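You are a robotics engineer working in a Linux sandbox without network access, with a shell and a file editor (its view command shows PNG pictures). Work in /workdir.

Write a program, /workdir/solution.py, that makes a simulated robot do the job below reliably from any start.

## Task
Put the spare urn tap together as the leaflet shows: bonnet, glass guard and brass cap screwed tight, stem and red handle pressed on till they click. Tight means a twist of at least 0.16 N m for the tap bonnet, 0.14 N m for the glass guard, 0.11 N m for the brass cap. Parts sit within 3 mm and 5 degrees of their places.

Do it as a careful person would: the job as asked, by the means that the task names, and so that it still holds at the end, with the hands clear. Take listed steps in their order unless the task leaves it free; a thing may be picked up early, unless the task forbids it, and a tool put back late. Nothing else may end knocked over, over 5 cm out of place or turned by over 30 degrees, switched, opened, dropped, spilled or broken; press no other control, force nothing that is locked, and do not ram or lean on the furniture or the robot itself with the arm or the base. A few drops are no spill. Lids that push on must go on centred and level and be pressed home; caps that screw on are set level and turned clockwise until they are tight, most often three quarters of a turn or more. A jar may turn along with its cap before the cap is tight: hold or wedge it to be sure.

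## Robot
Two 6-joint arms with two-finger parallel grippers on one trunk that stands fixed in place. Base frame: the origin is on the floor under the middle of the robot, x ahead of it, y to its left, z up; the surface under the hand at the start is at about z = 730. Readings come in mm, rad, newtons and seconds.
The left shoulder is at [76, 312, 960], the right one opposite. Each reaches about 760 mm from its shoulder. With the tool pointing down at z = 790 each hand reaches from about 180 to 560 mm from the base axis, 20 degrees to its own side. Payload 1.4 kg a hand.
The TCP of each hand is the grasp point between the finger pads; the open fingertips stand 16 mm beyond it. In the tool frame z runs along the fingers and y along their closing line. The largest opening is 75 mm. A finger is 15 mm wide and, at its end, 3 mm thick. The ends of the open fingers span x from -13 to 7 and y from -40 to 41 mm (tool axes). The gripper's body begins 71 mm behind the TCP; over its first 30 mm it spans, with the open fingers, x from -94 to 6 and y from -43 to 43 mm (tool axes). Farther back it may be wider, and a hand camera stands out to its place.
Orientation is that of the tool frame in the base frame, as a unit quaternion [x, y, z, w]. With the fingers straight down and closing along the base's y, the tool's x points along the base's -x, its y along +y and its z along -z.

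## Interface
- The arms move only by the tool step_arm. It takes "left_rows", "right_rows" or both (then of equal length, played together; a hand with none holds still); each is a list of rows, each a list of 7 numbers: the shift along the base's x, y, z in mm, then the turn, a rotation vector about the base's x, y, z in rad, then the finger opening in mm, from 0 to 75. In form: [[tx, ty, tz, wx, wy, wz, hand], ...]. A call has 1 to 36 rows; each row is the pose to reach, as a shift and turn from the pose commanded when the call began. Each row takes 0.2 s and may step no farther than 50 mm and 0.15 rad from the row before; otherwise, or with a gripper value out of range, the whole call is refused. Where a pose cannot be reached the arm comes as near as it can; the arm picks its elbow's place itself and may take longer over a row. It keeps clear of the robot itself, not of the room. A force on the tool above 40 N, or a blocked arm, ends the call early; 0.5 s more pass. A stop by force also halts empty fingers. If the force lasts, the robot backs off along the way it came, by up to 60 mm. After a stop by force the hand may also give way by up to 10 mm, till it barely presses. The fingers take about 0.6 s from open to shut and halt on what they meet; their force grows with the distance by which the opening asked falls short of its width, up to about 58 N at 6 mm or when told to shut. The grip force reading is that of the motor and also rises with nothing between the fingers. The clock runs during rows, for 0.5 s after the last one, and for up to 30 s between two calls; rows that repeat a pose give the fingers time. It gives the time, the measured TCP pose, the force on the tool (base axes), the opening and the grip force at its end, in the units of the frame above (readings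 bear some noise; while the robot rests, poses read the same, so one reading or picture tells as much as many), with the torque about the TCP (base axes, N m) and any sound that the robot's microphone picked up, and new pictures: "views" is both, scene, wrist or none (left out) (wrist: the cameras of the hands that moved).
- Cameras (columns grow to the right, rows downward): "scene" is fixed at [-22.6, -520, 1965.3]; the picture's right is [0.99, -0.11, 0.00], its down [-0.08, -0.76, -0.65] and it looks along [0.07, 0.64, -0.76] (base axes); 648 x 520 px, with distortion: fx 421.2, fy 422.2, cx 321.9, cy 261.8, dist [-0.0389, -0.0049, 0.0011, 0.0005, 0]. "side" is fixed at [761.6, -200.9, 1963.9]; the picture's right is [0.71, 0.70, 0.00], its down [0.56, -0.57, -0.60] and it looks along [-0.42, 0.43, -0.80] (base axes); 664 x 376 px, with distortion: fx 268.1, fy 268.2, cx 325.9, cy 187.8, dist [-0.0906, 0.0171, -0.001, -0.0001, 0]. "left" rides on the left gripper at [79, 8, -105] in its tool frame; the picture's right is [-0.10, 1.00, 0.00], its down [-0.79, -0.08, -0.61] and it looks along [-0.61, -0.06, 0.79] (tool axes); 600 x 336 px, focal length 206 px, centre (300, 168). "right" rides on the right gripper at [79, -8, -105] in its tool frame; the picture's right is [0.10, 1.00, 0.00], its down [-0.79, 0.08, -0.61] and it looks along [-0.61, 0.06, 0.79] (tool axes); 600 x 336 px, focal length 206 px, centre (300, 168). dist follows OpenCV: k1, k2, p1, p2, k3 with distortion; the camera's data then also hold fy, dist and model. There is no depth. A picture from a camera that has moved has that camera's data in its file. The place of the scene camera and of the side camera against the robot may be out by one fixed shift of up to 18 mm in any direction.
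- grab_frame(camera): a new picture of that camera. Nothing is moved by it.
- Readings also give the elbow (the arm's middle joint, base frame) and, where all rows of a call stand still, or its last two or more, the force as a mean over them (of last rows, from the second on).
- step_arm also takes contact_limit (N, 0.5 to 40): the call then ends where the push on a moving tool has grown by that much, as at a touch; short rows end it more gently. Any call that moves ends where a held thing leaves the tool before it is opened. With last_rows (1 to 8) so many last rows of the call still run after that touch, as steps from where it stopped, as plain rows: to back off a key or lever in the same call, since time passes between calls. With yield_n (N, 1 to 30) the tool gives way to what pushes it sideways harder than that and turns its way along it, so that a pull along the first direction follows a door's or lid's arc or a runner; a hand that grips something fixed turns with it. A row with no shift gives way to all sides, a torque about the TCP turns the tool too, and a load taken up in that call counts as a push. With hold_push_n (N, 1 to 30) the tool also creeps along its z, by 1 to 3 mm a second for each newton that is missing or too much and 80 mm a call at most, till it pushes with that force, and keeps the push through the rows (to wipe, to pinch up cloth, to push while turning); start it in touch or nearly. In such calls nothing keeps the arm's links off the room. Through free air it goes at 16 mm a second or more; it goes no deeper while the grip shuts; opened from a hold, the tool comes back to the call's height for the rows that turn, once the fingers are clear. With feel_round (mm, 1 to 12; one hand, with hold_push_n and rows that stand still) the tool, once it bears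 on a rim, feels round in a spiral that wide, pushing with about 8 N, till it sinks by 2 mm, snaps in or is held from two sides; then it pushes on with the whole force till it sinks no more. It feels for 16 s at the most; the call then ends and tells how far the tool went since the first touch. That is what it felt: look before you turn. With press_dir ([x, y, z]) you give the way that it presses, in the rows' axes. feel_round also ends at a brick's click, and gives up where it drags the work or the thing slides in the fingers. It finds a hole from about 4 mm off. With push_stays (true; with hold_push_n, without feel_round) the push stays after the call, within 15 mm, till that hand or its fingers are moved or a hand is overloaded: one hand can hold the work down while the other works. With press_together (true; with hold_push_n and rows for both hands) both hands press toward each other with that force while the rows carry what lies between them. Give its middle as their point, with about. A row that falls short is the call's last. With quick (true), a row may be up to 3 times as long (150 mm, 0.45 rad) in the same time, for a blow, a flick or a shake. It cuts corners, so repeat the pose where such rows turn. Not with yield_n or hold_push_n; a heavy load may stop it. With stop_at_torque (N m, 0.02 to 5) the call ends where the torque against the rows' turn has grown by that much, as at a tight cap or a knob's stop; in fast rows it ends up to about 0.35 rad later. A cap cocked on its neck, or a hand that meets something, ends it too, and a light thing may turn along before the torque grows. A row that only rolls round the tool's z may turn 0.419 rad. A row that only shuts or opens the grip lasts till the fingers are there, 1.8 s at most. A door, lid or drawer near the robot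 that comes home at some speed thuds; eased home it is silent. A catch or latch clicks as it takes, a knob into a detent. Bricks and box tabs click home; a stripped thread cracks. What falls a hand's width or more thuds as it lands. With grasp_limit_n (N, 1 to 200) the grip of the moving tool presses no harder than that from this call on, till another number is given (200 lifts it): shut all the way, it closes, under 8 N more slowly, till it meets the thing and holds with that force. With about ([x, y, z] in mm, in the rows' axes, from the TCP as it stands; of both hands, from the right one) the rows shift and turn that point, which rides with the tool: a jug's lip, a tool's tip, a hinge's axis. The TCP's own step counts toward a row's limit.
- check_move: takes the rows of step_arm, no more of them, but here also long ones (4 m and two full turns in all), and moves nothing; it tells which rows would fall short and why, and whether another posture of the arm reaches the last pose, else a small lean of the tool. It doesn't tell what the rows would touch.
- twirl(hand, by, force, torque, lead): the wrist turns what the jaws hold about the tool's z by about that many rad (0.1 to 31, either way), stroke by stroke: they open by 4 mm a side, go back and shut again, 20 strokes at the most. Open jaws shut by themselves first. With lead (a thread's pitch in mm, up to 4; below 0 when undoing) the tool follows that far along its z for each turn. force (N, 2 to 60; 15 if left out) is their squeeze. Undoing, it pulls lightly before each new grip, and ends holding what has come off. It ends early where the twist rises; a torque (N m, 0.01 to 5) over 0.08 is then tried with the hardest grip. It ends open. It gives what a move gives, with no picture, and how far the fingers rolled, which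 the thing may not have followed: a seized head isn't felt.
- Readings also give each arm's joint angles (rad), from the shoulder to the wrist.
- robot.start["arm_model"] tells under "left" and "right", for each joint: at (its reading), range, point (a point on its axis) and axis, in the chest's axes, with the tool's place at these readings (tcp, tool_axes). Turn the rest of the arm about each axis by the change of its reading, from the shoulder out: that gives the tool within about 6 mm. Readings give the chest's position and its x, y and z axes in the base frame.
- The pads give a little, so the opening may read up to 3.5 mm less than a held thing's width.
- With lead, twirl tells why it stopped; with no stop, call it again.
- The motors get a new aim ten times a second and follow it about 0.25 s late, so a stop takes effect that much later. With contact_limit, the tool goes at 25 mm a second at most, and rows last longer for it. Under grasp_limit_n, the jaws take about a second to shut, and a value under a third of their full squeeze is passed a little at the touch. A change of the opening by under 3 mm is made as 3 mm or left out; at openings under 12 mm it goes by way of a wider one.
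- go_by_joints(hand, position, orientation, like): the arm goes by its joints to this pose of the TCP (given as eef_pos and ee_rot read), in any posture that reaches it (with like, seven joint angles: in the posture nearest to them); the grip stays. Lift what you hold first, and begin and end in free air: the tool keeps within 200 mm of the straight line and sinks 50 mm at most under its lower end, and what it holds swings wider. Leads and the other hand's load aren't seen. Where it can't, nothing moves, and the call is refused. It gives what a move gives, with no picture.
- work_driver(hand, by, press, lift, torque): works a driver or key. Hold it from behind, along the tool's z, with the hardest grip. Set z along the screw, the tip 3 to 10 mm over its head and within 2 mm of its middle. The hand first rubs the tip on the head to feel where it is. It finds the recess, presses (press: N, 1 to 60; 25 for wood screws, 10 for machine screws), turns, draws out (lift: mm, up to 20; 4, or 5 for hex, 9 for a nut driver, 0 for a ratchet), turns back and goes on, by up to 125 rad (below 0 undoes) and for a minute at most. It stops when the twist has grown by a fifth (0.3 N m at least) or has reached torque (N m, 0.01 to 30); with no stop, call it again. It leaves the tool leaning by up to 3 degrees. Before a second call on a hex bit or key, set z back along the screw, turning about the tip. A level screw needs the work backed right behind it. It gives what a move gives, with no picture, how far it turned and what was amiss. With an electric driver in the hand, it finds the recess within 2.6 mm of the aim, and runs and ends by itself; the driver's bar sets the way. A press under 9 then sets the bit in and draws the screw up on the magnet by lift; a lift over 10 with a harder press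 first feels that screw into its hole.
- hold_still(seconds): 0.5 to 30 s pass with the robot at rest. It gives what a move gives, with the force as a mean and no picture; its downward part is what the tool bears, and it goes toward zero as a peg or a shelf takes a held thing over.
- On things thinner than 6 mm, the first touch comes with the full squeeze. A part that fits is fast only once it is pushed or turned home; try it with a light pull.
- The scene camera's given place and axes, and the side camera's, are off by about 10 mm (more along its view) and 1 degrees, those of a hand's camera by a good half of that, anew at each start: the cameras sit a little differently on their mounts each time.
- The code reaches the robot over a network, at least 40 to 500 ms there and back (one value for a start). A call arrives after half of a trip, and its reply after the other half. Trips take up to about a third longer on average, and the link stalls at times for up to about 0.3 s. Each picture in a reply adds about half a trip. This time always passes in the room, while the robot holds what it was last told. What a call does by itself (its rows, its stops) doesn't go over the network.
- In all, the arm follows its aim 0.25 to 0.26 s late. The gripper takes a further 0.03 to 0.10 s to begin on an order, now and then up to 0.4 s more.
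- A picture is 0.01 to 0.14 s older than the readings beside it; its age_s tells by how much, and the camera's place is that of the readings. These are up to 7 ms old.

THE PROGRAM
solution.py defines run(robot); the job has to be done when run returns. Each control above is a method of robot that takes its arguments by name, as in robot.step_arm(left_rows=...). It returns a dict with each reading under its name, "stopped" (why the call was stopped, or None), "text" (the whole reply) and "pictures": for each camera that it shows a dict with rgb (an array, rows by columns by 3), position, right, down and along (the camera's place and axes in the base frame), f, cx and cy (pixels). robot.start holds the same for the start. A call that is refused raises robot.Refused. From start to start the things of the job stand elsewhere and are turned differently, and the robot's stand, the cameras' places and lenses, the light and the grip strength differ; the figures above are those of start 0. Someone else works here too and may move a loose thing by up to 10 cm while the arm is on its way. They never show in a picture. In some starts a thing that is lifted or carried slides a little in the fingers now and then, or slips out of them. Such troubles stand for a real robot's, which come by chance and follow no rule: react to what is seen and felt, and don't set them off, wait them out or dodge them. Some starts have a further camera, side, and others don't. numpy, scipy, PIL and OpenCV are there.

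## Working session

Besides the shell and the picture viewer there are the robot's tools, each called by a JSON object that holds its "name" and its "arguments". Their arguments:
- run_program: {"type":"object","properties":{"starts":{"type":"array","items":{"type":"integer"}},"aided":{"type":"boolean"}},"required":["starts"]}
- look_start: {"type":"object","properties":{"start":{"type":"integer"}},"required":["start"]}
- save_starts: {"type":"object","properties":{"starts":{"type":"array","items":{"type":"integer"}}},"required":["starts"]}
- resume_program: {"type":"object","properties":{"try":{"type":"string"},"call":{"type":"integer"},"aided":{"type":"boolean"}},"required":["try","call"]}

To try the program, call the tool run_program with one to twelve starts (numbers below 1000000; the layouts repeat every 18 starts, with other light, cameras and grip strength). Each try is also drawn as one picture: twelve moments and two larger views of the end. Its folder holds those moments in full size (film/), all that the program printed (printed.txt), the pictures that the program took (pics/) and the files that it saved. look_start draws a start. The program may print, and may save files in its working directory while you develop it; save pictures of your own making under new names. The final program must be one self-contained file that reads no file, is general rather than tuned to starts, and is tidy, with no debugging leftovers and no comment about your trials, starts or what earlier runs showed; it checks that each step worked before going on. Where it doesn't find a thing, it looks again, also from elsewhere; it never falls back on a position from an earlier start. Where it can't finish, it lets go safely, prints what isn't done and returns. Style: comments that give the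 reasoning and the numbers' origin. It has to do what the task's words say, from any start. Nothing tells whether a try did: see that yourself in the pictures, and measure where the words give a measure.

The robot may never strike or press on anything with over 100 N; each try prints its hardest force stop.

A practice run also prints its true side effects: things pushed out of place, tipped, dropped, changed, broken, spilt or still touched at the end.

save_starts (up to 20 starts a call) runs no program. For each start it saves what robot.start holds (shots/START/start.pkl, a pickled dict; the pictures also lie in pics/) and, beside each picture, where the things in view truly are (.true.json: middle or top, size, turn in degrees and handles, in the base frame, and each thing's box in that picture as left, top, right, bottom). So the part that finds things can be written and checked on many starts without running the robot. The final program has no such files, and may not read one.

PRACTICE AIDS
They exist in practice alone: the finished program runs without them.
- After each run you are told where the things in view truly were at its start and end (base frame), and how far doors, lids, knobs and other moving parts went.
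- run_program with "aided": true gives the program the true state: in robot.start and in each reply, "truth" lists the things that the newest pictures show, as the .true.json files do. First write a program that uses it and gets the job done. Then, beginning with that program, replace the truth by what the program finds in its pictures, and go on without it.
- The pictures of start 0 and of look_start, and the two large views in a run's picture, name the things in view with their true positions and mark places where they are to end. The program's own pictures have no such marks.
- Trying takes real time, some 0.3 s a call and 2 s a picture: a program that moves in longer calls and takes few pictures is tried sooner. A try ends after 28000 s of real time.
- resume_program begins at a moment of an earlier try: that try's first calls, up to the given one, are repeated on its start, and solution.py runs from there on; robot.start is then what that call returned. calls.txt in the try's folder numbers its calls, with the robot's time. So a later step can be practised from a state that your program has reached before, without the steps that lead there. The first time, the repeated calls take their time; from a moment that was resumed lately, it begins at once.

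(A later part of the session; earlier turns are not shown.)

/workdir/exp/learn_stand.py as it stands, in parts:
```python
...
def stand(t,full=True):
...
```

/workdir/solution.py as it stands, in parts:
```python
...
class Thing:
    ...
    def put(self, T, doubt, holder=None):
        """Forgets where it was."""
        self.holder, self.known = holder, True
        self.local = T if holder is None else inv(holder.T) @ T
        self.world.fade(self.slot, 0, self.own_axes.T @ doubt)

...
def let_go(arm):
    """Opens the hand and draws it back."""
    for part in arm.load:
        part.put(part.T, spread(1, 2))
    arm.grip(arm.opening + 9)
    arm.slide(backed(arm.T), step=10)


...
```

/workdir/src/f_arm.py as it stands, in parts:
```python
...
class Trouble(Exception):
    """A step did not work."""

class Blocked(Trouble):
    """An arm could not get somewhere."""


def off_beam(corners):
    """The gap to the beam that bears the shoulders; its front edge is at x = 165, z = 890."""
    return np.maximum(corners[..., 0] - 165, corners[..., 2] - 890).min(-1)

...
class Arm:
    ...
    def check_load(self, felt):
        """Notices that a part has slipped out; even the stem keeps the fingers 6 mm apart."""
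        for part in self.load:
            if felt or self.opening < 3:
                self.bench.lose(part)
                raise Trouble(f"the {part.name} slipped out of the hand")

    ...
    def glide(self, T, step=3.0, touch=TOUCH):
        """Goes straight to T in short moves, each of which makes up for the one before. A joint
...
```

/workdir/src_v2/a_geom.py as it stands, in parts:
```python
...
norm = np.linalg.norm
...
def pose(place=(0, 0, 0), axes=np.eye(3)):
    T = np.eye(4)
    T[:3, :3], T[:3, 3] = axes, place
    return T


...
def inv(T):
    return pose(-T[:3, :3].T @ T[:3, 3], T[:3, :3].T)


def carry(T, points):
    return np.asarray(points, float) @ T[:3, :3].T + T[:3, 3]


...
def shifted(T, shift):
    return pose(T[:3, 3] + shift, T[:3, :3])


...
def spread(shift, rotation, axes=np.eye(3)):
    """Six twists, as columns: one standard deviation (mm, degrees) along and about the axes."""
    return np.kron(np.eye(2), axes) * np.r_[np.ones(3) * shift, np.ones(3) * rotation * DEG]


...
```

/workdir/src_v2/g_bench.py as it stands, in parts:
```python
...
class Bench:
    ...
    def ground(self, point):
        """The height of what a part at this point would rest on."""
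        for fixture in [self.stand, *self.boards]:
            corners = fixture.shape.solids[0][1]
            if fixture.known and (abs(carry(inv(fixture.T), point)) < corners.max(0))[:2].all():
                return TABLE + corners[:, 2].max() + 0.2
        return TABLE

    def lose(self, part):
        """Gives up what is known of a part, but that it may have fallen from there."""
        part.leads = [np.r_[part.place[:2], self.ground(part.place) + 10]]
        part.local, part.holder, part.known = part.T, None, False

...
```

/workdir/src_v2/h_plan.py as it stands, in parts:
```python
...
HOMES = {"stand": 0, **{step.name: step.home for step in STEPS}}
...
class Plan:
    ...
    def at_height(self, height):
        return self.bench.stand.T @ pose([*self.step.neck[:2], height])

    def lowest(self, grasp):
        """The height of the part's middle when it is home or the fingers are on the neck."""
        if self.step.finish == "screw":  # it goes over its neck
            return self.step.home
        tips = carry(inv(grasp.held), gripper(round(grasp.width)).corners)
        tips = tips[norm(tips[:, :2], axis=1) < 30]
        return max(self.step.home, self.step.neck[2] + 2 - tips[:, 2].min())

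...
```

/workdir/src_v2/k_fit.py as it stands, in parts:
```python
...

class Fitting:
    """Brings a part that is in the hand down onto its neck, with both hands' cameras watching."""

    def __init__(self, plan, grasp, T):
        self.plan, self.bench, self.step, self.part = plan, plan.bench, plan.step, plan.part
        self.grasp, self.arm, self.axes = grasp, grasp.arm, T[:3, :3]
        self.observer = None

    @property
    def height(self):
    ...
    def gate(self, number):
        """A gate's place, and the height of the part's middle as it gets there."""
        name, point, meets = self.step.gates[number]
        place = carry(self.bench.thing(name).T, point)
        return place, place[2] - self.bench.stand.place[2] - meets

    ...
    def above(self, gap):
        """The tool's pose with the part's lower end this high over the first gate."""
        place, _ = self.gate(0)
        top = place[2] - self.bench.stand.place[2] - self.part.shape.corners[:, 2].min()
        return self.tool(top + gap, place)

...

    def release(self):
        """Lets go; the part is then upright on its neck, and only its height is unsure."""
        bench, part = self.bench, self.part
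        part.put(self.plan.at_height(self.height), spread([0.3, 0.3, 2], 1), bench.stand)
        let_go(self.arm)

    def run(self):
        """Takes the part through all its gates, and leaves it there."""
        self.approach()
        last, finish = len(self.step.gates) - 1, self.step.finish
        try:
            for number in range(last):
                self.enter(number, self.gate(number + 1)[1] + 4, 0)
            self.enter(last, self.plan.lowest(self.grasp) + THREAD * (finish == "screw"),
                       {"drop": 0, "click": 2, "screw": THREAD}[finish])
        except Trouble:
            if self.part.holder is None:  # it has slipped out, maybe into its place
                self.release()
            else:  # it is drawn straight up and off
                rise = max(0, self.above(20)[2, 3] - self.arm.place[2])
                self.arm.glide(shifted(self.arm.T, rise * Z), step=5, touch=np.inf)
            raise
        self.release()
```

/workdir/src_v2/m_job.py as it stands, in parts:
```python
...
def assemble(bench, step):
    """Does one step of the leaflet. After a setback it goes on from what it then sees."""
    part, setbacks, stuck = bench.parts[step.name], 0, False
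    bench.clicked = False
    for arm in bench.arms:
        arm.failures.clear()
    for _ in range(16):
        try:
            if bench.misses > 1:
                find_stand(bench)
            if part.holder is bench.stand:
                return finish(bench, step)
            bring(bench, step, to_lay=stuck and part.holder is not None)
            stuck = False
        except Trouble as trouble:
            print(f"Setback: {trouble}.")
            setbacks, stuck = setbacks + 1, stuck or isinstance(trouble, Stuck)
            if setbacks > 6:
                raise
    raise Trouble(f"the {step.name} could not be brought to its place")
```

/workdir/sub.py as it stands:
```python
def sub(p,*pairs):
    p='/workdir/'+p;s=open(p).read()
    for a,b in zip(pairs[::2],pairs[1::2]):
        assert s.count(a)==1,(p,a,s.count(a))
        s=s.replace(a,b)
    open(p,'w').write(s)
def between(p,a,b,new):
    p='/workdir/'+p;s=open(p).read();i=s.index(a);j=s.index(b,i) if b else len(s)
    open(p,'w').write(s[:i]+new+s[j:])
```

View /tmp/a.png

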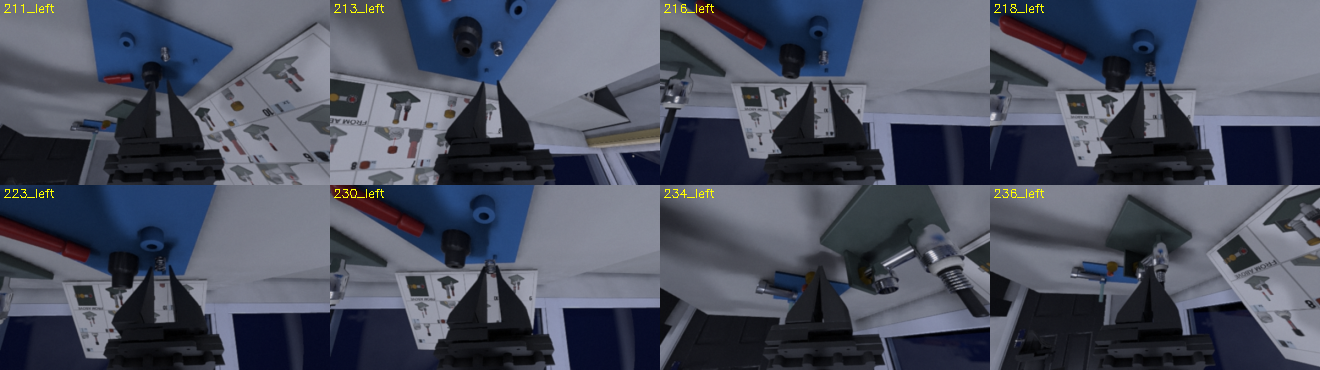

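```bash
cd /workdir && cat src/h_plan.py && cat src/e_world.py | sed -n 60,117p && cat build.sh && cat exp/all.py && cat exp/devlib.py
```

```text
# ----------------------------------------------------------------------------------------------
# The steps of the leaflet, and the choice of how to hold each part
# ----------------------------------------------------------------------------------------------
class Step:
    """How one part is fitted. Heights are in mm above the table.

    neck is the axis that it goes on, and home the height of its middle once it is fitted. gates
    are the tight places on its way down, as (what it meets, that thing's point, the height on
    the part's own axis that meets it). grips are the heights on its axis where it can be held,
    each with a cost. finish is "drop", "click" or "screw"."""

    def __init__(self, name, neck, home, gates, grips, squeeze, finish, tight=0.0):
        self.name, self.neck, self.home, self.gates = name, neck, home, gates
        self.grips, self.squeeze, self.finish, self.tight = grips, squeeze, finish, tight


STEPS = [
    Step("seat", TAP_NECK, 80, [("stand", TAP_NECK, -10)], {9: 0, 6: 0.5, -2: 2}, 12, "drop"),
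    Step("stem", TAP_NECK, 105, [("seat", 14.1 * Z, -28.1)],
         {1: 0, 10: 0, 20: 0.3, -9: 0.3}, 40, "click"),
    Step("spring", TAP_NECK, 105, [("stem", 28.1 * Z, -7.9)], {4: 0, 6: 0.3}, 10, "drop"),
    Step("bonnet", TAP_NECK, 98, [("stem", 28.1 * Z, 15), ("stand", TAP_NECK, -19.9)],
         {-7: 0, 17: 1}, 25, "screw", 0.16),
    Step("handle", TAP_NECK, 147, [("stem", 28.1 * Z, -27.9)], {5: 0, 16: 0.3, -5: 0.3}, 40,
         "click"),
    Step("bush", GLASS_NECK, 91, [("stand", GLASS_NECK, -6.8)], {6: 0, -2: 2}, 10, "drop"),
    Step("tube", GLASS_NECK, 132, [("bush", 6.8 * Z, -45)], {15: 0, 30: 0.2, 0: 0.3}, 15, "drop"),
    Step("guard", GLASS_NECK, 130, [("tube", 45 * Z, -48.3), ("stand", GLASS_NECK, -48.3)],
         {5: 0, 20: 0.3, 33: 0.8}, 35, "screw", 0.14),
    Step("cap", GLASS_NECK, 176, [("guard", 48.3 * Z, -8)], {3: 0, -2: 2}, 25, "screw", 0.11)]
STEP = {step.name: step for step in STEPS}
HOMES = {"stand": 0, **{step.name: step.home for step in STEPS}}
SPINS = np.array([pose(axes=turn(a * Z)) for a in np.arange(0, 360, 10) * DEG])
LEANS = np.array([pose(axes=facing(azimuth * DEG, tilt * DEG))
                  for azimuth in range(-90, 91, 45) for tilt in range(-45, 55, 5)])
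FREE_PLACES = np.array([(300, y, TABLE) for y in (0, 170, -170, 300, -300)])  # before the boards
REGRASP = 3.0  # the cost of setting a part down and taking it anew


def backed(T, share=1.0):
    """A pose on the way by which the fingers come to a part and leave it: back and up."""
    T = T.copy()
    T[..., :3, 3] += share * (30 * Z - 20 * T[..., :3, 2])
    return T


class Grasp:
    """A way to hold a part. held is the part's pose in the tool's frame, but for its spin."""

    def __init__(self, arm, held, width, cost=0.0):
        self.arm, self.held, self.width, self.cost = arm, held, width, cost
        self.opening = width + 8
        # Pads and rubber give, and a part that is met at a slant turns.
        self.least = 0.7 * width - 1 if abs(held[1, 2]) < 0.2 else 4

    @classmethod
    def all(cls, arms, step):
        """The pads close across the part's axis, whose lower end leans from the fingers' way
        toward the camera. The deeper the part lies between the pads, the safer it is."""
        skin, grasps = PARTS[step.name].skin, []
        for height, cost in step.grips.items():
            for spin in SPINS[:10:9] if step.name == "handle" else SPINS[:1]:
                width = np.ptp(skin[abs(skin[:, 2] - height) < 5] @ spin[1, :3])
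                hand = bulk(round(width))
                for lean, depth in product(np.arange(-172.5, 180, 7.5), (8, 11, 13.5)):
                    held = pose((-1.5, 0, depth), turn((lean + 180) * DEG * Y)) @ pose(
                        -height * Z) @ spin
                    # A wider section must stay clear, even if the grip is 2 mm off. A grasp whose
                    # pads may then just catch on one is a last resort.
                    points = carry(held, np.r_[skin - 2 * Z, skin + 2 * Z])
                    wider = points[abs(points[:, 1]) > width / 2 + 1]
                    wider[:, 1] = round(width) / 2 + 1
                    risk = (depth - 8) / 8 + 4 * (hand.distance(wider) < 0).any()
                    if hand.distance(points).min() > -1:
                        grasps += [cls(arm, held, width, cost + risk) for arm in arms]
        return grasps

    @classmethod
    def askew(cls, arms, shape):
        """Grasps that meet a part at a slant or on its ends, to fetch it where no other fits."""
        grasps = []
        for lean, skew in product(np.arange(-177, 180, 4), range(-75, 91, 15)):
            held = pose((-1.5, 0, 13), turn(skew * DEG * Z) @ turn(lean * DEG * Y))
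            points = carry(held, shape.skin)
            points = points[(abs(points[:, 0] + 4) < 12) & (points[:, 2] < 17)]
            width = 2 * abs(points[:, 1]).max()
            if width < 62 and bulk(round(width)).distance(carry(held, shape.skin)).min() > -1:
                cost = 4 * abs(np.sin(2 * skew * DEG))
                grasps += [cls(arm, held, width, cost) for arm in arms]
        return grasps

    def tools(self, P, spins=SPINS):
        """The tool's poses with the part at P (one pose or a stack), for each spin."""
        return P[..., None, :, :] @ spins @ inv(self.held)

    def strain(self, tools):
        """The cost of tool poses by the joints, the table and the robot itself alone."""
        chain = self.arm.chain
        q = chain.solve(tools)
        room = chain.room(q)
        corners = bulk(round(self.opening)).hull @ tools[..., :3, :3].swapaxes(-1, -2)
        corners += tools[..., None, :3, 3]
        low = np.minimum(corners[..., 2].min(-1) - TABLE, off_beam(corners) - 10)
        apart = norm(tools[..., :2, 3] - self.arm.bench.other(self.arm).home[:2, 3], axis=-1)
        cost = 0.2 / np.maximum(room, 0.01) + 0.5 * q[..., 4] ** 2 + 0.1 * q[..., 5] ** 2
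        return np.where((room > 0.08) & (low > 0.5) & (apart > 180), cost, np.inf)

    def crowding(self, T, things):
        """The cost of the hand's nearness to things, at T and on its way there, of a joint's
        nearness to its end once the errors of the readings are allowed for, and of earlier
        failures in poses like it."""
        if self.arm.apart(backed(T), self.arm.bench.other(self.arm).parked) < 20:
            return np.inf
        cost = 20 * max(0, 0.05 - self.arm.room(T))
        for at in (T, backed(T, 0.3), backed(T)):
            for thing in things:
                gap = self.arm.clearance(at, self.opening, [thing], floor=0)
                if thing.shape in BOARDS:  # the fingertips may come close to what a part lies on
                    gap = min(gap + 3.5, 2 + self.arm.clearance(
                        at, self.opening, [thing], floor=0, above=TABLE + BOARD_TOP + 2))
                if thing.holder is not None and norm((thing.place - T[:3, 3])[:2]) > 35:
                    gap -= 6  # the other neck's parts are near the hand's top, which strays more
                if gap < (-4 if thing.name in PARTS and thing.holder is None else 2):
                    return np.inf
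                cost = max(cost, max(0, 6 - gap) ** 2 / 8)
        for failed, weight in self.arm.failures:
            off = twist_to(T, failed)
            cost += weight * (norm(off[:3]) < 130 and norm(off[3:]) < 25 * DEG)
        return cost

    def best(self, poses, things, spins=SPINS, limit=np.inf):
        """The cheapest spin for holding the part at all these poses: its cost, and the tool's
        pose at the last of them."""
        tools = self.tools(np.array(poses), spins)
        strain = self.strain(np.concatenate([tools, backed(tools[-1:])])).max(0)
        best = np.inf, None
        for k in np.argsort(strain):
            if strain[k] >= min(limit, best[0]):
                break
            cost = strain[k] + self.crowding(tools[-1, k], things)
            if cost < best[0]:
                best = cost, tools[-1, k]
        return best


class Plan:
    """How a part gets from where it lies to its place: in one grasp, or by way of the table.

    The necks are far out, so the hand must lean forward there by 30 degrees or more. A part that
    can't be taken in such a grasp is first laid on the free table, turned to suit."""

    def __init__(self, bench, step):
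        self.bench, self.step, self.part = bench, step, bench.parts[step.name]
        self.things = bench.obstacles(self.part)
        self.grasps = Grasp.all(bench.arms, step)
        self.spins = SPINS[::18] if step.name == "handle" else SPINS
        gaps = np.min([thing.shape.distance(carry(inv(thing.T), FREE_PLACES))
                       for thing in self.things], axis=0)
        self.places = FREE_PLACES[gaps >= min(60, gaps.max())]
        self.rests = self.free_rests()
        own = np.array([grasp.cost for grasp in self.grasps])[:, None]
        self.rest_costs = np.array([grasp.strain(grasp.tools(self.rests, self.spins)).min(1)
                                    for grasp in self.grasps]) + own
        self.final = np.array([self.fitting(grasp)[0] for grasp in self.grasps])
        self.to_go = self.final
        for _ in range(3):
            self.worth = REGRASP + (self.rest_costs + self.to_go[:, None]).min(0)
            self.to_go = np.minimum(self.final, (self.rest_costs + self.worth).min(1))

    def free_rests(self):
        """Poses in which the part can be left on the free table in front of the boards."""
        corners = self.part.shape.corners
        ways = [turn(a * Z) @ turn(np.pi / 2 * Y) @ turn(np.pi / 2 * Z)
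                for a in np.arange(0, 360, 30) * DEG]
        if np.ptp(corners[:, 2]) < 1.5 * np.ptp(corners[:, 0]):
            ways.append(np.eye(3))
        return np.array([pose(place - (corners @ R[2]).min() * Z, R) for R in ways
                         for place in self.places])

    def at_height(self, height):
        return self.bench.stand.T @ pose([*self.step.neck[:2], height])

    def lowest(self, grasp):
        """The height of the part's middle when it is home or the fingers are on the neck."""
        if self.step.finish == "screw":  # it goes over its neck
            return self.step.home
        tips = carry(inv(grasp.held), gripper(round(grasp.width)).corners)
        tips = tips[norm(tips[:, :2], axis=1) < 30]
        return max(self.step.home, self.step.neck[2] + 2 - tips[:, 2].min())

    def fitting(self, grasp):
        """The cost of fitting the part in this grasp, and the tool's pose at the end of it."""
        lean = angle(-grasp.held[:3, 2], Z)
        if lean > 100 * DEG or abs(grasp.held[1, 2]) > 0.5:
            return np.inf, None
        thing, point, meets = self.step.gates[-1]
        depth = HOMES[thing] + point[2] - meets - self.lowest(grasp)
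        if depth < 2:  # it would be let go before it is in
            return np.inf, None
        thing, point, _ = self.step.gates[0]
        top = HOMES[thing] + point[2] - self.part.shape.corners[:, 2].min()
        cost, T = grasp.best([self.at_height(top + 20), self.at_height(self.lowest(grasp))],
                             self.things, self.spins)
        return cost + lean ** 2 + 2 / depth, T

    def take(self, to_lay=False):
        """The grasp to take the part in, and the tool's pose for it."""
        best = self.cheapest(
            self.grasps, (self.rest_costs + self.worth).min(1) if to_lay else self.to_go)
        if best[1] is None:
            grasps = self.grasps + Grasp.askew(self.bench.arms, self.part.shape)
            best = self.cheapest(grasps, np.array([self.tip_out(grasp)[0] for grasp in grasps]))
        if best[1] is None:
            raise Trouble(f"no hand can take the {self.part.name} where it lies")
        return best[1:]

    def cheapest(self, grasps, to_go):
        """The least cost of taking the part and going on, with that grasp and the tool's pose."""
        poses = np.array([shifted(self.part.T, 35 * Z), self.part.T])
        bounds = to_go + [grasp.cost + grasp.strain(grasp.tools(poses, self.spins)).max(0).min()
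                          for grasp in grasps]
        best = np.inf, None, None
        for k in np.argsort(bounds):
            if bounds[k] >= best[0]:
                break
            grasp, rest = grasps[k], to_go[k] + grasps[k].cost
            cost, T = grasp.best(poses, self.things, self.spins, best[0] - rest)
            if cost + rest < best[0]:
                best = cost + rest, grasp, T
        return best

    def leave(self, grasp):
        """The cost of going on by way of the table, and the tool's pose for setting down."""
        best = np.inf, None
        for k in np.argsort(self.worth):
            cost, T = grasp.best([self.rests[k]], self.things, self.spins, best[0] - self.worth[k])
            if cost + self.worth[k] < best[0]:
                best = cost + self.worth[k], T
        return best if best[1] is not None else (30.0, self.tip_out(grasp)[1])

    def tip_out(self, grasp):
        """The cost, and the tool's pose, of letting the part topple onto the table if it can't be
        laid flat in this grasp. It should fall little, and not end upside down."""
        tools = np.array([pose(place, turn(grasp.arm.azimuth(place) * Z)) for place in self.places])
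        tools = (tools[:, None] @ LEANS).reshape(-1, 4, 4)
        corners = np.vstack([bulk(round(grasp.opening)).hull,
                             carry(grasp.held, self.part.shape.hull)])
        tools[:, 2, 3] += 1 - (tools[:, 2, :3] @ corners.T).min(1)
        parts = tools @ grasp.held
        costs = grasp.strain(tools) + (parts[:, 2, 3] - TABLE) / 3 + 40 * np.maximum(
            0, -parts[:, 2, 2] - 0.15)
        return costs.min(), tools[costs.argmin()]

    def upright(self, P):
        """The grasps from above or from the side of the part as it stands at P, and the tool's
        poses and their strain for each spin."""
        for grasp in self.grasps:
            if grasp.held[2, 2] < -0.2:
                tools = grasp.tools(P, self.spins)
                yield grasp, tools, grasp.strain(np.array([tools, backed(tools)])).max(0)

    def pushing(self):
        """The grasp, and the tool's pose, in which a push strains the soft wrist least."""
        # The pads square the handle up best by its flat faces, hence the cost of the width.
        choices = [(grasp.cost + cost + grasp.width / 5
                    + grasp.arm.chain.leverage(T, self.part.place) / 20, grasp, T)
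                   for grasp, tools, strain in self.upright(self.part.T)
                   for T, cost in zip(tools, strain) if cost < np.inf]
        best = np.inf, None, None
        for cost, grasp, T in sorted(choices, key=lambda choice: choice[0]):
            if cost < best[0]:
                best = min(best, (cost + grasp.crowding(T, self.things), grasp, T),
                           key=lambda choice: choice[0])
        if best[1] is None:
            raise Trouble(f"no hand can press on the {self.part.name}")
        return best[1:]

    def turning(self):
        """The grasp that allows the longest stroke, and the tool's poses along it, clockwise."""
        def longest(costs):
            runs = [list(takewhile(lambda k: costs[k] < 4, range(first, first - 12, -1)))
                    for first in range(len(costs))]
            run = min(runs, key=lambda run: sum(costs[k] / 6 - 1 for k in run))
            return sum(costs[k] / 6 - 1 for k in run), run

        choices = [(longest(strain)[0] + 2 * grasp.cost, grasp, tools, strain)
                   for grasp, tools, strain in self.upright(self.at_height(self.step.home - 2))]
        best = 0, None, []
        for bound, grasp, tools, strain in sorted(choices, key=lambda choice: choice[0])[:40]:
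            if bound < best[0] - 0.5:
                cost, run = longest([cost + grasp.crowding(T, self.things) if cost < 4 else cost
                                     for T, cost in zip(tools, strain)])
                best = min(best, (cost + 2 * grasp.cost, grasp, tools[run]),
                           key=lambda choice: choice[0])
        if len(best[2]) < 3:
            raise Trouble(f"no hand can turn the {self.part.name}")
        return best[1:]
        J = self.between(thing, camera)
        shared = self.cov @ J.T
        gain = shared @ np.linalg.inv(np.eye(6) + H @ J @ shared)
        self.mean += gain @ pull
        self.cov -= gain @ H @ shared.T
        self.cov = (self.cov + self.cov.T) / 2
        for each in self.things:
            each.local = moved(each.local, self.mean[each.slot])
            self.mean[each.slot] = 0


class Thing:
    """Something with an estimated pose T. It rides on its holder, or else stays in the room."""

    def __init__(self, world, name, shape):
        self.world, self.name, self.shape = world, name, shape
        self.slot = world.claim(6)
        self.holder, self.local, self.known = None, np.eye(4), False
        self.leads, self.missed = [], []  # other places where it may be, and where it wasn't
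        world.things.append(self)

    @property
    def T(self):
        return self.local if self.holder is None else self.holder.T @ self.local

    @property
    def place(self):
        return self.T[:3, 3]

    @property
    def own_axes(self):
        """Turns a twist in the holder's axes into one in the base's."""
        return np.eye(6) if self.holder is None else np.kron(np.eye(2), self.holder.T[:3, :3])

    @property
    def slopes(self):
        J = np.zeros((6, len(self.world.mean)))
        if self.holder is not None:
            J = lever(self.place - self.holder.place) @ self.holder.slopes
        J[:, self.slot] += self.own_axes
        return J

    def put(self, T, doubt, holder=None):
        """Forgets where it was."""
        self.holder, self.known = holder, True
        self.local = T if holder is None else inv(holder.T) @ T
        self.world.fade(self.slot, 0, self.own_axes.T @ doubt)

    def loosen(self, doubt):
        """It may have moved by so much."""
        self.world.fade(self.slot, 1, self.own_axes.T @ doubt)

    def mark(self, other):
        """Stays where another thing is now, and shares its doubt."""
        J, cov = other.slopes, self.world.cov
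        self.local, rows = other.T, J @ cov
        cov[self.slot], cov[:, self.slot] = rows, rows.T
        cov[self.slot, self.slot] = rows @ J.T
#!/bin/bash
# ./build.sh exp/eN.py  -> experiment;   ./build.sh -> final
cd /workdir
if [ -n "$1" ]; then for f in src/*.py exp/devlib.py "$@"; do [ $f = src/z_main.py ] && sed "s/^def run(robot)/def real_run(robot)/" $f || cat $f; echo; echo; done > solution.py
else for f in src/*.py; do cat $f; echo; echo; done | sed -e :a -e '/^\n*$/{$d;N;ba' -e '}' > solution.py; fi
python3 -m py_compile solution.py
def main(robot): real_run(robot)
# ---- development only: logging and truth
import pickle, builtins, traceback, time, resource
cv2.setNumThreads(0)
_f=open('out.txt','a')
def print(*a): 'is fitted' in a[0] or say('TROUBLE',*a)
def say(*a): builtins.print(*a,file=_f,flush=True)
np.set_printoptions(suppress=True,precision=2,linewidth=200)
TRUTH={};VIEWS=[];B=[];START=[];RECS=[]
NAMES={'seat':'silicone seat','stem':'tap stem','spring':'tap spring','bonnet':'tap bonnet','handle':'red tap handle','bush':'rubber bush','tube':'sight glass tube','guard':'glass guard','cap':'brass cap','stand':'tap service stand'}
class Spy:
    def __init__(s,robot):
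        s.robot=robot;s.start=robot.start;s.Refused=robot.Refused;s.n=0;s.tr(robot.start)
    def tr(s,r):
        for t in r.get('truth',[]) or []:
            o=TRUTH.get(t['name'])
            if o and norm(np.array(o['centre'])-t['centre'])>4 and not any(NAMES[p.name]==t['name'] for a in (B[0].arms if B else []) for p in a.load): say('    TRUTH moved',t['name'],o['centre'],t['centre'],'tilt',t['tilt'])
            TRUTH[t['name']]=t
    def __getattr__(s,name):
        def f(**k):
            r=getattr(s.robot,name)(**k);s.n+=1;s.last=r
            if name!='grab_frame':
                h=k.get('hand') or ('left' if 'left_rows' in k else 'right');rows=k.get(h+'_rows')
                opt={a:(np.round(b,2).tolist() if not isinstance(b,str) else b) for a,b in k.items() if not a.endswith('_rows') and a!='hand'}
                extra=[l for l in r['text'].split('\n') if l and not l.startswith(('left_','right_','time_s','chest')) and 'joints allow' not in l]
                say(f'  #{s.n} t{r["time_s"]:.0f} {name[:4]} {h[0]}',(len(rows),np.round(rows[-1],1).tolist()) if rows else '',opt or '','p',np.array(r[h+'_eef_pos']),'F',np.array(r[h+'_force']),'T',np.array(r[h+'_torque']),'op',r[h+'_opening'],r[h+'_grasp_force'],r['stopped'] or '',extra or '',lag(h,k,r))
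            s.tr(r);return r
        return f
def lag(h,k,r):
    if not B or h+'_rows' not in k: return ''
    a=B[0].arms[h=='right'];t=twist_to(moved(a.aim,np.array(k[h+'_rows'][-1][:6])),read_pose(r,h));return 'lag '+str((t*[1,1,1,57,57,57]).round(1))
def tru(n):
    t=TRUTH.get(NAMES[n]);return t and (t['centre'],t['yaw'],t['tilt'])
def show(T): return f'{T[:3,3].round(1)} z{T[:3,2].round(2)} yaw{heading(T[:3,0])/DEG:.1f}'
def keep(view,name,items=(),c=None,r=60,size=400):
    im=np.clip(255*(np.maximum(view.image,0)/1.35)**0.7,0,255).astype('uint8')[...,::-1].copy()
    if c is None: s=size/600*1.5;M=np.array([[-s,0,599*s],[0,-s,335*s]]);wh=(int(600*s),int(336*s))
    else:
        d=norm(c-view.T[:3,3]);s=size/2/(r*view.f/d);u=view.project(c);M=np.array([[-s,0,size/2+s*u[0]],[0,-s,size/2+s*u[1]]]);wh=(size,size)
    o=cv2.warpAffine(im,M,wh,flags=cv2.INTER_CUBIC)
    for shape,T in items:
        e=Edges(shape,T,view,120 if shape is not STAND else 600)
        for uv,ou in zip(e.uv,e.outer):
            x,y=np.round(M@[uv[0],uv[1],1]).astype(int)
            if 0<=x<o.shape[1] and 0<=y<o.shape[0]: o[y:y+2,x:x+2]=(0,255,0) if ou else (255,0,255)
    VIEWS.append(name);cv2.imwrite(f'v{name}.jpg',o)
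def run(robot):
    t0=time.time();START.append({k:v for k,v in robot.start.items()})
    try: main(Spy(robot))
    except Exception: say(traceback.format_exc());builtins.print(traceback.format_exc()[-200:])
    say('real',round(time.time()-t0),'cpu',round(time.process_time()),'MB',resource.getrusage(0).ru_maxrss//1000)
    if B: refresh(B[0]);pickle.dump(RECS,open('recs.pkl','wb'))
def refresh(b):
    for c in b.cameras:
        if hasattr(c,'rec') and (c.rec['n']>=b.robot.n-12 or b.robot.n<60):
            c.rec['T']=c.T;c.rec['things']={t.name+str(k)*(t.name=='board'):(t.T,t.holder is b.stand) for k,t in enumerate([*b.boards,b.stand,*b.parts.values(),b.leaflet]) if t.known}
_bi=Bench.__init__
def _b(self,robot): _bi(self,robot);B.append(self)
Bench.__init__=_b
_snap=Bench.snap
def _s(self,arm):
    refresh(self);v=_snap(self,arm);v.n=self.robot.n;v.side=arm.side;o=self.other(arm);p=self.robot.last['pictures'][arm.side]
    v.rec=dict(n=v.n,side=arm.side,pic={k:p[k] for k in('f','cx','cy')},T=v.T,truth=dict(TRUTH),hands=[(round(2*arm.opening)/2,v.hands[0][1]),(round(o.opening),v.hands[1][1])],tag='',things={});RECS.append(v.rec);v.camera.rec=v.rec;return v
Bench.snap=_s
def checkpoint(b,name):
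    th=b.world.things;ix=lambda h:None if h is None else ('a',b.arms.index(h)) if h in b.arms else ('t',th.index(h))
    D=dict(n=b.robot.n,mean=b.world.mean,cov=b.world.cov,things=[(t.name,t.slot,t.local,t.known,ix(t.holder),getattr(t,'leads',[])) for t in th],arms=[(a.aim,a.reading,a.ordered) for a in b.arms],start=START[0],views=[th.index(c) for c in b.cameras],truth=TRUTH)
    pickle.dump(D,open(f'ck_{name}.pkl','wb'));say('CHECKPOINT',name,'call',b.robot.n)
def restore(robot,path):
    D=pickle.load(open(path,'rb'));now=robot.start;robot.start=D['start'];b=Bench(robot);th=b.world.things;robot.n=D['n'];TRUTH.update(D['truth']);START[0]=D['start']
    old=all(x[0]!='leaflet' for x in D['things']);th=[t for t in th if not(old and t.name=='leaflet')]
    for t,(name,slot,local,known,h,leads) in zip(th,D['things']):
        t.slot,t.local,t.known,t.leads=slot,local,known,leads;t.holder=None if h is None else b.arms[h[1]] if h[0]=='a' else th[h[1]]
    b.world.mean,b.world.cov=D['mean'],D['cov']
    if old: b.leaflet.slot=b.world.claim(6)
    for a,(aim,reading,ordered) in zip(b.arms,D['arms']): a.aim,a.reading,a.ordered=aim,reading,ordered;a.note(now)
    b.cameras=[th[k] for k in D['views']];b.last_view=View(D['start']['pictures']['left'],np.eye(4))
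    return b
_sight=Bench.sight
def _si(self,view,thing,*a,**k):
    T0=thing.T;f=_sight(self,view,thing,*a,**k)
    if thing.name in PARTS:
        say(f'    sight {view.side[0]} {thing.name} sup{f.support:.2f} seen{f.seen:.2f}','' if f.good else 'BAD','moved',(twist_to(T0,thing.T)*[1,1,1,57,57,57]).round(1),'err',err(self,thing))
        self.stage(view);keep(view,f'{view.n:04d}{view.side[0]}_{thing.name}{f.support:.2f}',[(thing.shape,thing.T)]+[(STAND,self.stand.T)]*bool(norm(thing.place-self.stand.place)<230),thing.place,thing.shape.radius+22,300)
    return f
Bench.sight=_si
def err(b,thing):
    t=TRUTH.get(NAMES[thing.name]);s=TRUTH.get(NAMES['stand'])
    if not t or not s: return ''
    return f"{(thing.place-carry(b.stand.T,[0,3,46])+s['centre']-t['centre']).round(1)} tilt{angle(thing.T[:3,2],Z)/DEG:.0f}:{t['tilt']} z{t['centre'][2]-730:.0f}"
def al(g): return f'{g.arm.side[0]} a{np.arctan2(-g.held[0,2],-g.held[2,2])/DEG:.0f} {g.held[:3,3].round(0)} w{g.width:.0f}'
def wrapm(cls,name,after):
    o=getattr(cls,name)
    def f(self,*a,**k): r=o(self,*a,**k);after(self,r,*a);return r
    setattr(cls,name,f)
def wrapf(name,after):
    o=globals()[name]
    def f(*a,**k): r=o(*a,**k);after(r,*a);return r
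    globals()[name]=f
def tz(n):
    t=tru(n);s=TRUTH.get(NAMES['stand'])
    if not t: return ''
    c,sn=np.cos(s['yaw']*DEG),np.sin(s['yaw']*DEG);d=np.array(t[0])-s['centre'];nk=next(x for x in STEPS if x.name==n).neck
    return f"true({c*d[0]+sn*d[1]:.0f},{-sn*d[0]+c*d[1]+3-nk[1]:.0f},z{t[0][2]-730:.0f} yaw{wrap((t[1]-s['yaw'])*DEG)/DEG:.0f} tilt{t[2]})"
def ev(*a): say('EV',f'#{B[0].robot.n}',*a)
wrapm(Plan,'cheapest',lambda s,r,*a:setattr(s,'cost',r[0]))
wrapm(Plan,'take',lambda s,r,*a:ev('take',al(r[0]),f'cost{s.cost:.1f}'))
wrapm(Plan,'pushing',lambda s,r:ev('pushing',al(r[0])))
wrapm(Plan,'turning',lambda s,r:ev('turning',al(r[0]),len(r[1])))
wrapm(Fitting,'descend',lambda s,r,place,meets,until:ev('descend',s.height<meets-2.5,f'h{s.height:.1f} gate{meets:.1f} until{until:.1f}'))
wrapm(Fitting,'enter',lambda s,r,*a:ev('entered',f'h{s.height:.1f}',tz(s.step.name)))
wrapm(Fitting,'post_observer',lambda s,r,p:ev('observer',s.observer and round(norm(s.observer.camera.place-p)),al(s.grasp)))
wrapm(Fitting,'release',lambda s,r:checkpoint(s.bench,s.step.name+'_on'))
wrapf('locate',lambda r,b,p:ev('located',p.place.round(0),err(b,p)))
wrapf('lay',lambda r,b,p,T:ev('laid'))
wrapf('gauge',lambda r,pl,*a:ev('gauge',r and round(r,1),tz(pl.step.name)))
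wrapf('press',lambda r,pl:ev('pressed'))
wrapf('stroke',lambda r,pl,g,sp:say('   stroke',round(r[0]),bool(r[1]),'z est%.1f'%pl.part.local[2,3],tz(pl.step.name),'stand',TRUTH.get(NAMES['stand'],{}).get('centre'),TRUTH.get(NAMES['stand'],{}).get('yaw'),pl.bench.stand.place.round(1),'%.1f'%(heading(pl.bench.stand.T[:3,0])/DEG)))
wrapf('screw',lambda r,pl:ev('screwed'))
def pre(name,before):
    o=globals()[name]
    def f(*a,**k): before(*a);return o(*a,**k)
    globals()[name]=f
pre('assemble',lambda b,st:say('EV =====',st.name));wrapf('assemble',lambda r,b,st:checkpoint(b,st.name))
pre('put_aside',lambda b,st:say('EV ===== aside'));wrapf('put_aside',lambda r,b,st:checkpoint(b,'aside'))
wrapf('survey',lambda r,b:(say([(n,err(b,p) if p.known else None) for n,p in b.parts.items()]),checkpoint(b,'survey')))
def job(b,steps):
    for st in steps:
        if st.name=='bush': put_aside(b,STEPS[7])
        assemble(b,st)
    say('EV ALL DONE')
```

```bash
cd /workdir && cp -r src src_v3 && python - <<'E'
from sub import *
sub('src/f_arm.py','''class Blocked(Trouble):
    """An arm could not get somewhere."""
''','''class Blocked(Trouble):
    """An arm could not get somewhere."""


class Slipped(Trouble):
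    """A part has left the hand."""
''','''raise Trouble(f"the {part.name} slipped out of the hand")''','''raise Slipped(f"the {part.name} slipped out of the hand")''')
sub('src/g_bench.py','''part.leads = [np.r_[part.place[:2], self.ground(part.place) + 10]]''','''part.leads.append(np.r_[part.place[:2], self.ground(part.place) + 10])''')
sub('src/h_plan.py','''        self.grips, self.squeeze, self.finish, self.tight = grips, squeeze, finish, tight
''','''        self.grips, self.squeeze, self.finish, self.tight = grips, squeeze, finish, tight

    def level(self, number):
        """The height of the part's middle as it gets to a gate."""
        thing, point, meets = self.gates[number]
        return HOMES[thing] + point[2] - meets
''','''        thing, point, meets = self.step.gates[-1]
        depth = HOMES[thing] + point[2] - meets - self.lowest(grasp)
''','''        depth = self.step.level(-1) - self.lowest(grasp)
''')
sub('src/k_fit.py','''    def release(self):
        """Lets go; the part is then upright on its neck, and only its height is unsure."""
        bench, part = self.bench, self.part
        part.put(self.plan.at_height(self.height), spread([0.3, 0.3, 2], 1), bench.stand)
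        let_go(self.arm)

''','','''        except Trouble:
            if self.part.holder is None:  # it has slipped out, maybe into its place
                self.release()
            else:  # it is drawn straight up and off
                rise = max(0, self.above(20)[2, 3] - self.arm.place[2])
                self.arm.glide(shifted(self.arm.T, rise * Z), step=5, touch=np.inf)
            raise
        self.release()
''','''        except Slipped:
            let_go(self.arm)
            raise
        except Trouble:  # the part is drawn straight up and off
            rise = max(0, self.above(20)[2, 3] - self.arm.place[2])
            self.arm.glide(shifted(self.arm.T, rise * Z), step=5, touch=np.inf)
            raise
        put_on_neck(self.bench, self.step, self.height)
        let_go(self.arm)
''','''class Fitting:
''','''def put_on_neck(bench, step, height):
    """Takes the part to be upright on its neck, where only its height is unsure."""
    bench.parts[step.name].put(bench.stand.T @ pose([*step.neck[:2], height]),
                               spread([0.3, 0.3, 2], 1), bench.stand)


class Fitting:
''')
sub('src/m_job.py','''            setbacks, stuck = setbacks + 1, stuck or isinstance(trouble, Stuck)
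''','''            setbacks, stuck = setbacks + 1, stuck or isinstance(trouble, Stuck)
            if isinstance(trouble, Slipped):
                # It may have dropped into its place: a hand goes on by some 7 cm before it stops.
                place = carry(inv(bench.stand.T), part.place)
                if norm((place - step.neck)[:2]) < 100:
                    put_on_neck(bench, step, min(place[2], step.level(0)))
''')
E
sed -i "s/^wrapm(Fitting,'release'.*/wrapm(Fitting,'run',lambda s,r:checkpoint(s.bench,s.step.name+'_on'))/" exp/devlib.py
grep -n "TAP_NECK\b.*=\|GLASS_NECK.*=" src/b_shapes.py; ./build.sh && awk 'length>100' solution.py; cat src/a_geom.py | sed -n 1,90p
```

```text
55:TAP_NECK = np.array([0, -34.9, 87.3])
56:GLASS_NECK = np.array([0, 19.2, 91.4])
"""Puts the spare urn tap together, in the order of its leaflet.

The arms' readings are too far off for fits of half a millimetre, so all is steered by the hand
cameras: the known shapes of stand, boards and parts are fitted to the edges in the pictures, and a
Kalman filter estimates their poses together with the errors of the arms. Each part is found,
taken (by way of the table if it has to be turned), lowered onto its neck while the other hand's
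camera watches from the side, and then pressed till it clicks or turned till it is tight.
"""
import os

os.environ.setdefault("OMP_NUM_THREADS", "1")  # the arrays are small; threads only slow them

from contextlib import suppress
from copy import copy
from functools import cached_property, lru_cache
from itertools import islice, product, takewhile

import cv2
import numpy as np
from scipy.linalg import block_diag
from scipy.spatial import ConvexHull
from scipy.spatial.transform import Rotation

# ----------------------------------------------------------------------------------------------
# Geometry. Lengths are in mm. A pose is a 4x4 matrix; a twist is a shift and a rotation vector
# in base axes, about the origin of the pose that it moves.
# ----------------------------------------------------------------------------------------------
DEG = np.pi / 180
X, Y, Z = np.eye(3)
norm = np.linalg.norm


def unit(v):
    return v / max(norm(v), 1e-12)


def turn(vector):
    return cv2.Rodrigues(np.asarray(vector, float))[0]


def turn_of(matrix):
    return Rotation.from_matrix(matrix[:3, :3]).as_rotvec()


def angle(a, b):
    return np.arctan2(norm(np.cross(a, b)), np.dot(a, b))


def wrap(a, period=2 * np.pi):
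    return (a + period / 2) % period - period / 2


def heading(v):
    return np.arctan2(v[1], v[0])


def swing(a, b):
    """The shortest rotation that takes direction a to direction b."""
    axis = np.cross(a, b)
    if norm(axis) < 1e-9:
        axis = np.cross(a, X if abs(a[0]) < 0.9 else Y)
    return turn(unit(axis) * angle(a, b))


def pose(place=(0, 0, 0), axes=np.eye(3)):
    T = np.eye(4)
    T[:3, :3], T[:3, 3] = axes, place
    return T


FLIP = pose(axes=turn(np.pi * X))


def inv(T):
    return pose(-T[:3, :3].T @ T[:3, 3], T[:3, :3].T)


def carry(T, points):
    return np.asarray(points, float) @ T[:3, :3].T + T[:3, 3]


def moved(T, twist):
    return pose(T[:3, 3] + twist[:3], turn(twist[3:]) @ T[:3, :3])


def shifted(T, shift):
    return pose(T[:3, 3] + shift, T[:3, :3])


def turned_about(T, point, rotation):
```

```bash
cd /workdir && python - <<'E'
from sub import *
sub('src/m_job.py','for _ in range(16):','for _ in range(24):','if setbacks > 6:','if setbacks > 9:')
E
./build.sh && cp solution.py final_v4.py && awk 'length>100' solution.py; python -m pyflakes solution.py 2>/dev/null; diff final_v3.py final_v4.py | head -120; df -h /workdir | tail -1
```

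```text
873a874,877
> class Slipped(Trouble):
>     """A part has left the hand."""
> 
> 
992c996
<                 raise Trouble(f"the {part.name} slipped out of the hand")
---
>                 raise Slipped(f"the {part.name} slipped out of the hand")
1383c1387
<         part.leads = [np.r_[part.place[:2], self.ground(part.place) + 10]]
---
>         part.leads.append(np.r_[part.place[:2], self.ground(part.place) + 10])
1465a1470,1474
>     def level(self, number):
>         """The height of the part's middle as it gets to a gate."""
>         thing, point, meets = self.gates[number]
>         return HOMES[thing] + point[2] - meets
> 
1646,1647c1655
<         thing, point, meets = self.step.gates[-1]
<         depth = HOMES[thing] + point[2] - meets - self.lowest(grasp)
---
>         depth = self.step.level(-1) - self.lowest(grasp)
2079a2088,2093
> def put_on_neck(bench, step, height):
>     """Takes the part to be upright on its neck, where only its height is unsure."""
>     bench.parts[step.name].put(bench.stand.T @ pose([*step.neck[:2], height]),
>                                spread([0.3, 0.3, 2], 1), bench.stand)
> 
> 
2169,2174d2182
<     def release(self):
<         """Lets go; the part is then upright on its neck, and only its height is unsure."""
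<         bench, part = self.bench, self.part
<         part.put(self.plan.at_height(self.height), spread([0.3, 0.3, 2], 1), bench.stand)
<         let_go(self.arm)
< 
2184,2189c2192,2193
<         except Trouble:
<             if self.part.holder is None:  # it has slipped out, maybe into its place
<                 self.release()
<             else:  # it is drawn straight up and off
<                 rise = max(0, self.above(20)[2, 3] - self.arm.place[2])
<                 self.arm.glide(shifted(self.arm.T, rise * Z), step=5, touch=np.inf)
---
>         except Slipped:
>             let_go(self.arm)
2191c2195,2200
<         self.release()
---
>         except Trouble:  # the part is drawn straight up and off
>             rise = max(0, self.above(20)[2, 3] - self.arm.place[2])
>             self.arm.glide(shifted(self.arm.T, rise * Z), step=5, touch=np.inf)
>             raise
>         put_on_neck(self.bench, self.step, self.height)
>         let_go(self.arm)
2411c2420
<     for _ in range(16):
---
>     for _ in range(24):
2422c2431,2436
<             if setbacks > 6:
---
>             if isinstance(trouble, Slipped):
>                 # It may have dropped into its place: a hand goes on by some 7 cm before it stops.
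>                 place = carry(inv(bench.stand.T), part.place)
>                 if norm((place - step.neck)[:2]) < 100:
>                     put_on_neck(bench, step, min(place[2], step.level(0)))
>             if setbacks > 9:
/dev/vda        252G  8.5G   73G  11% /
```

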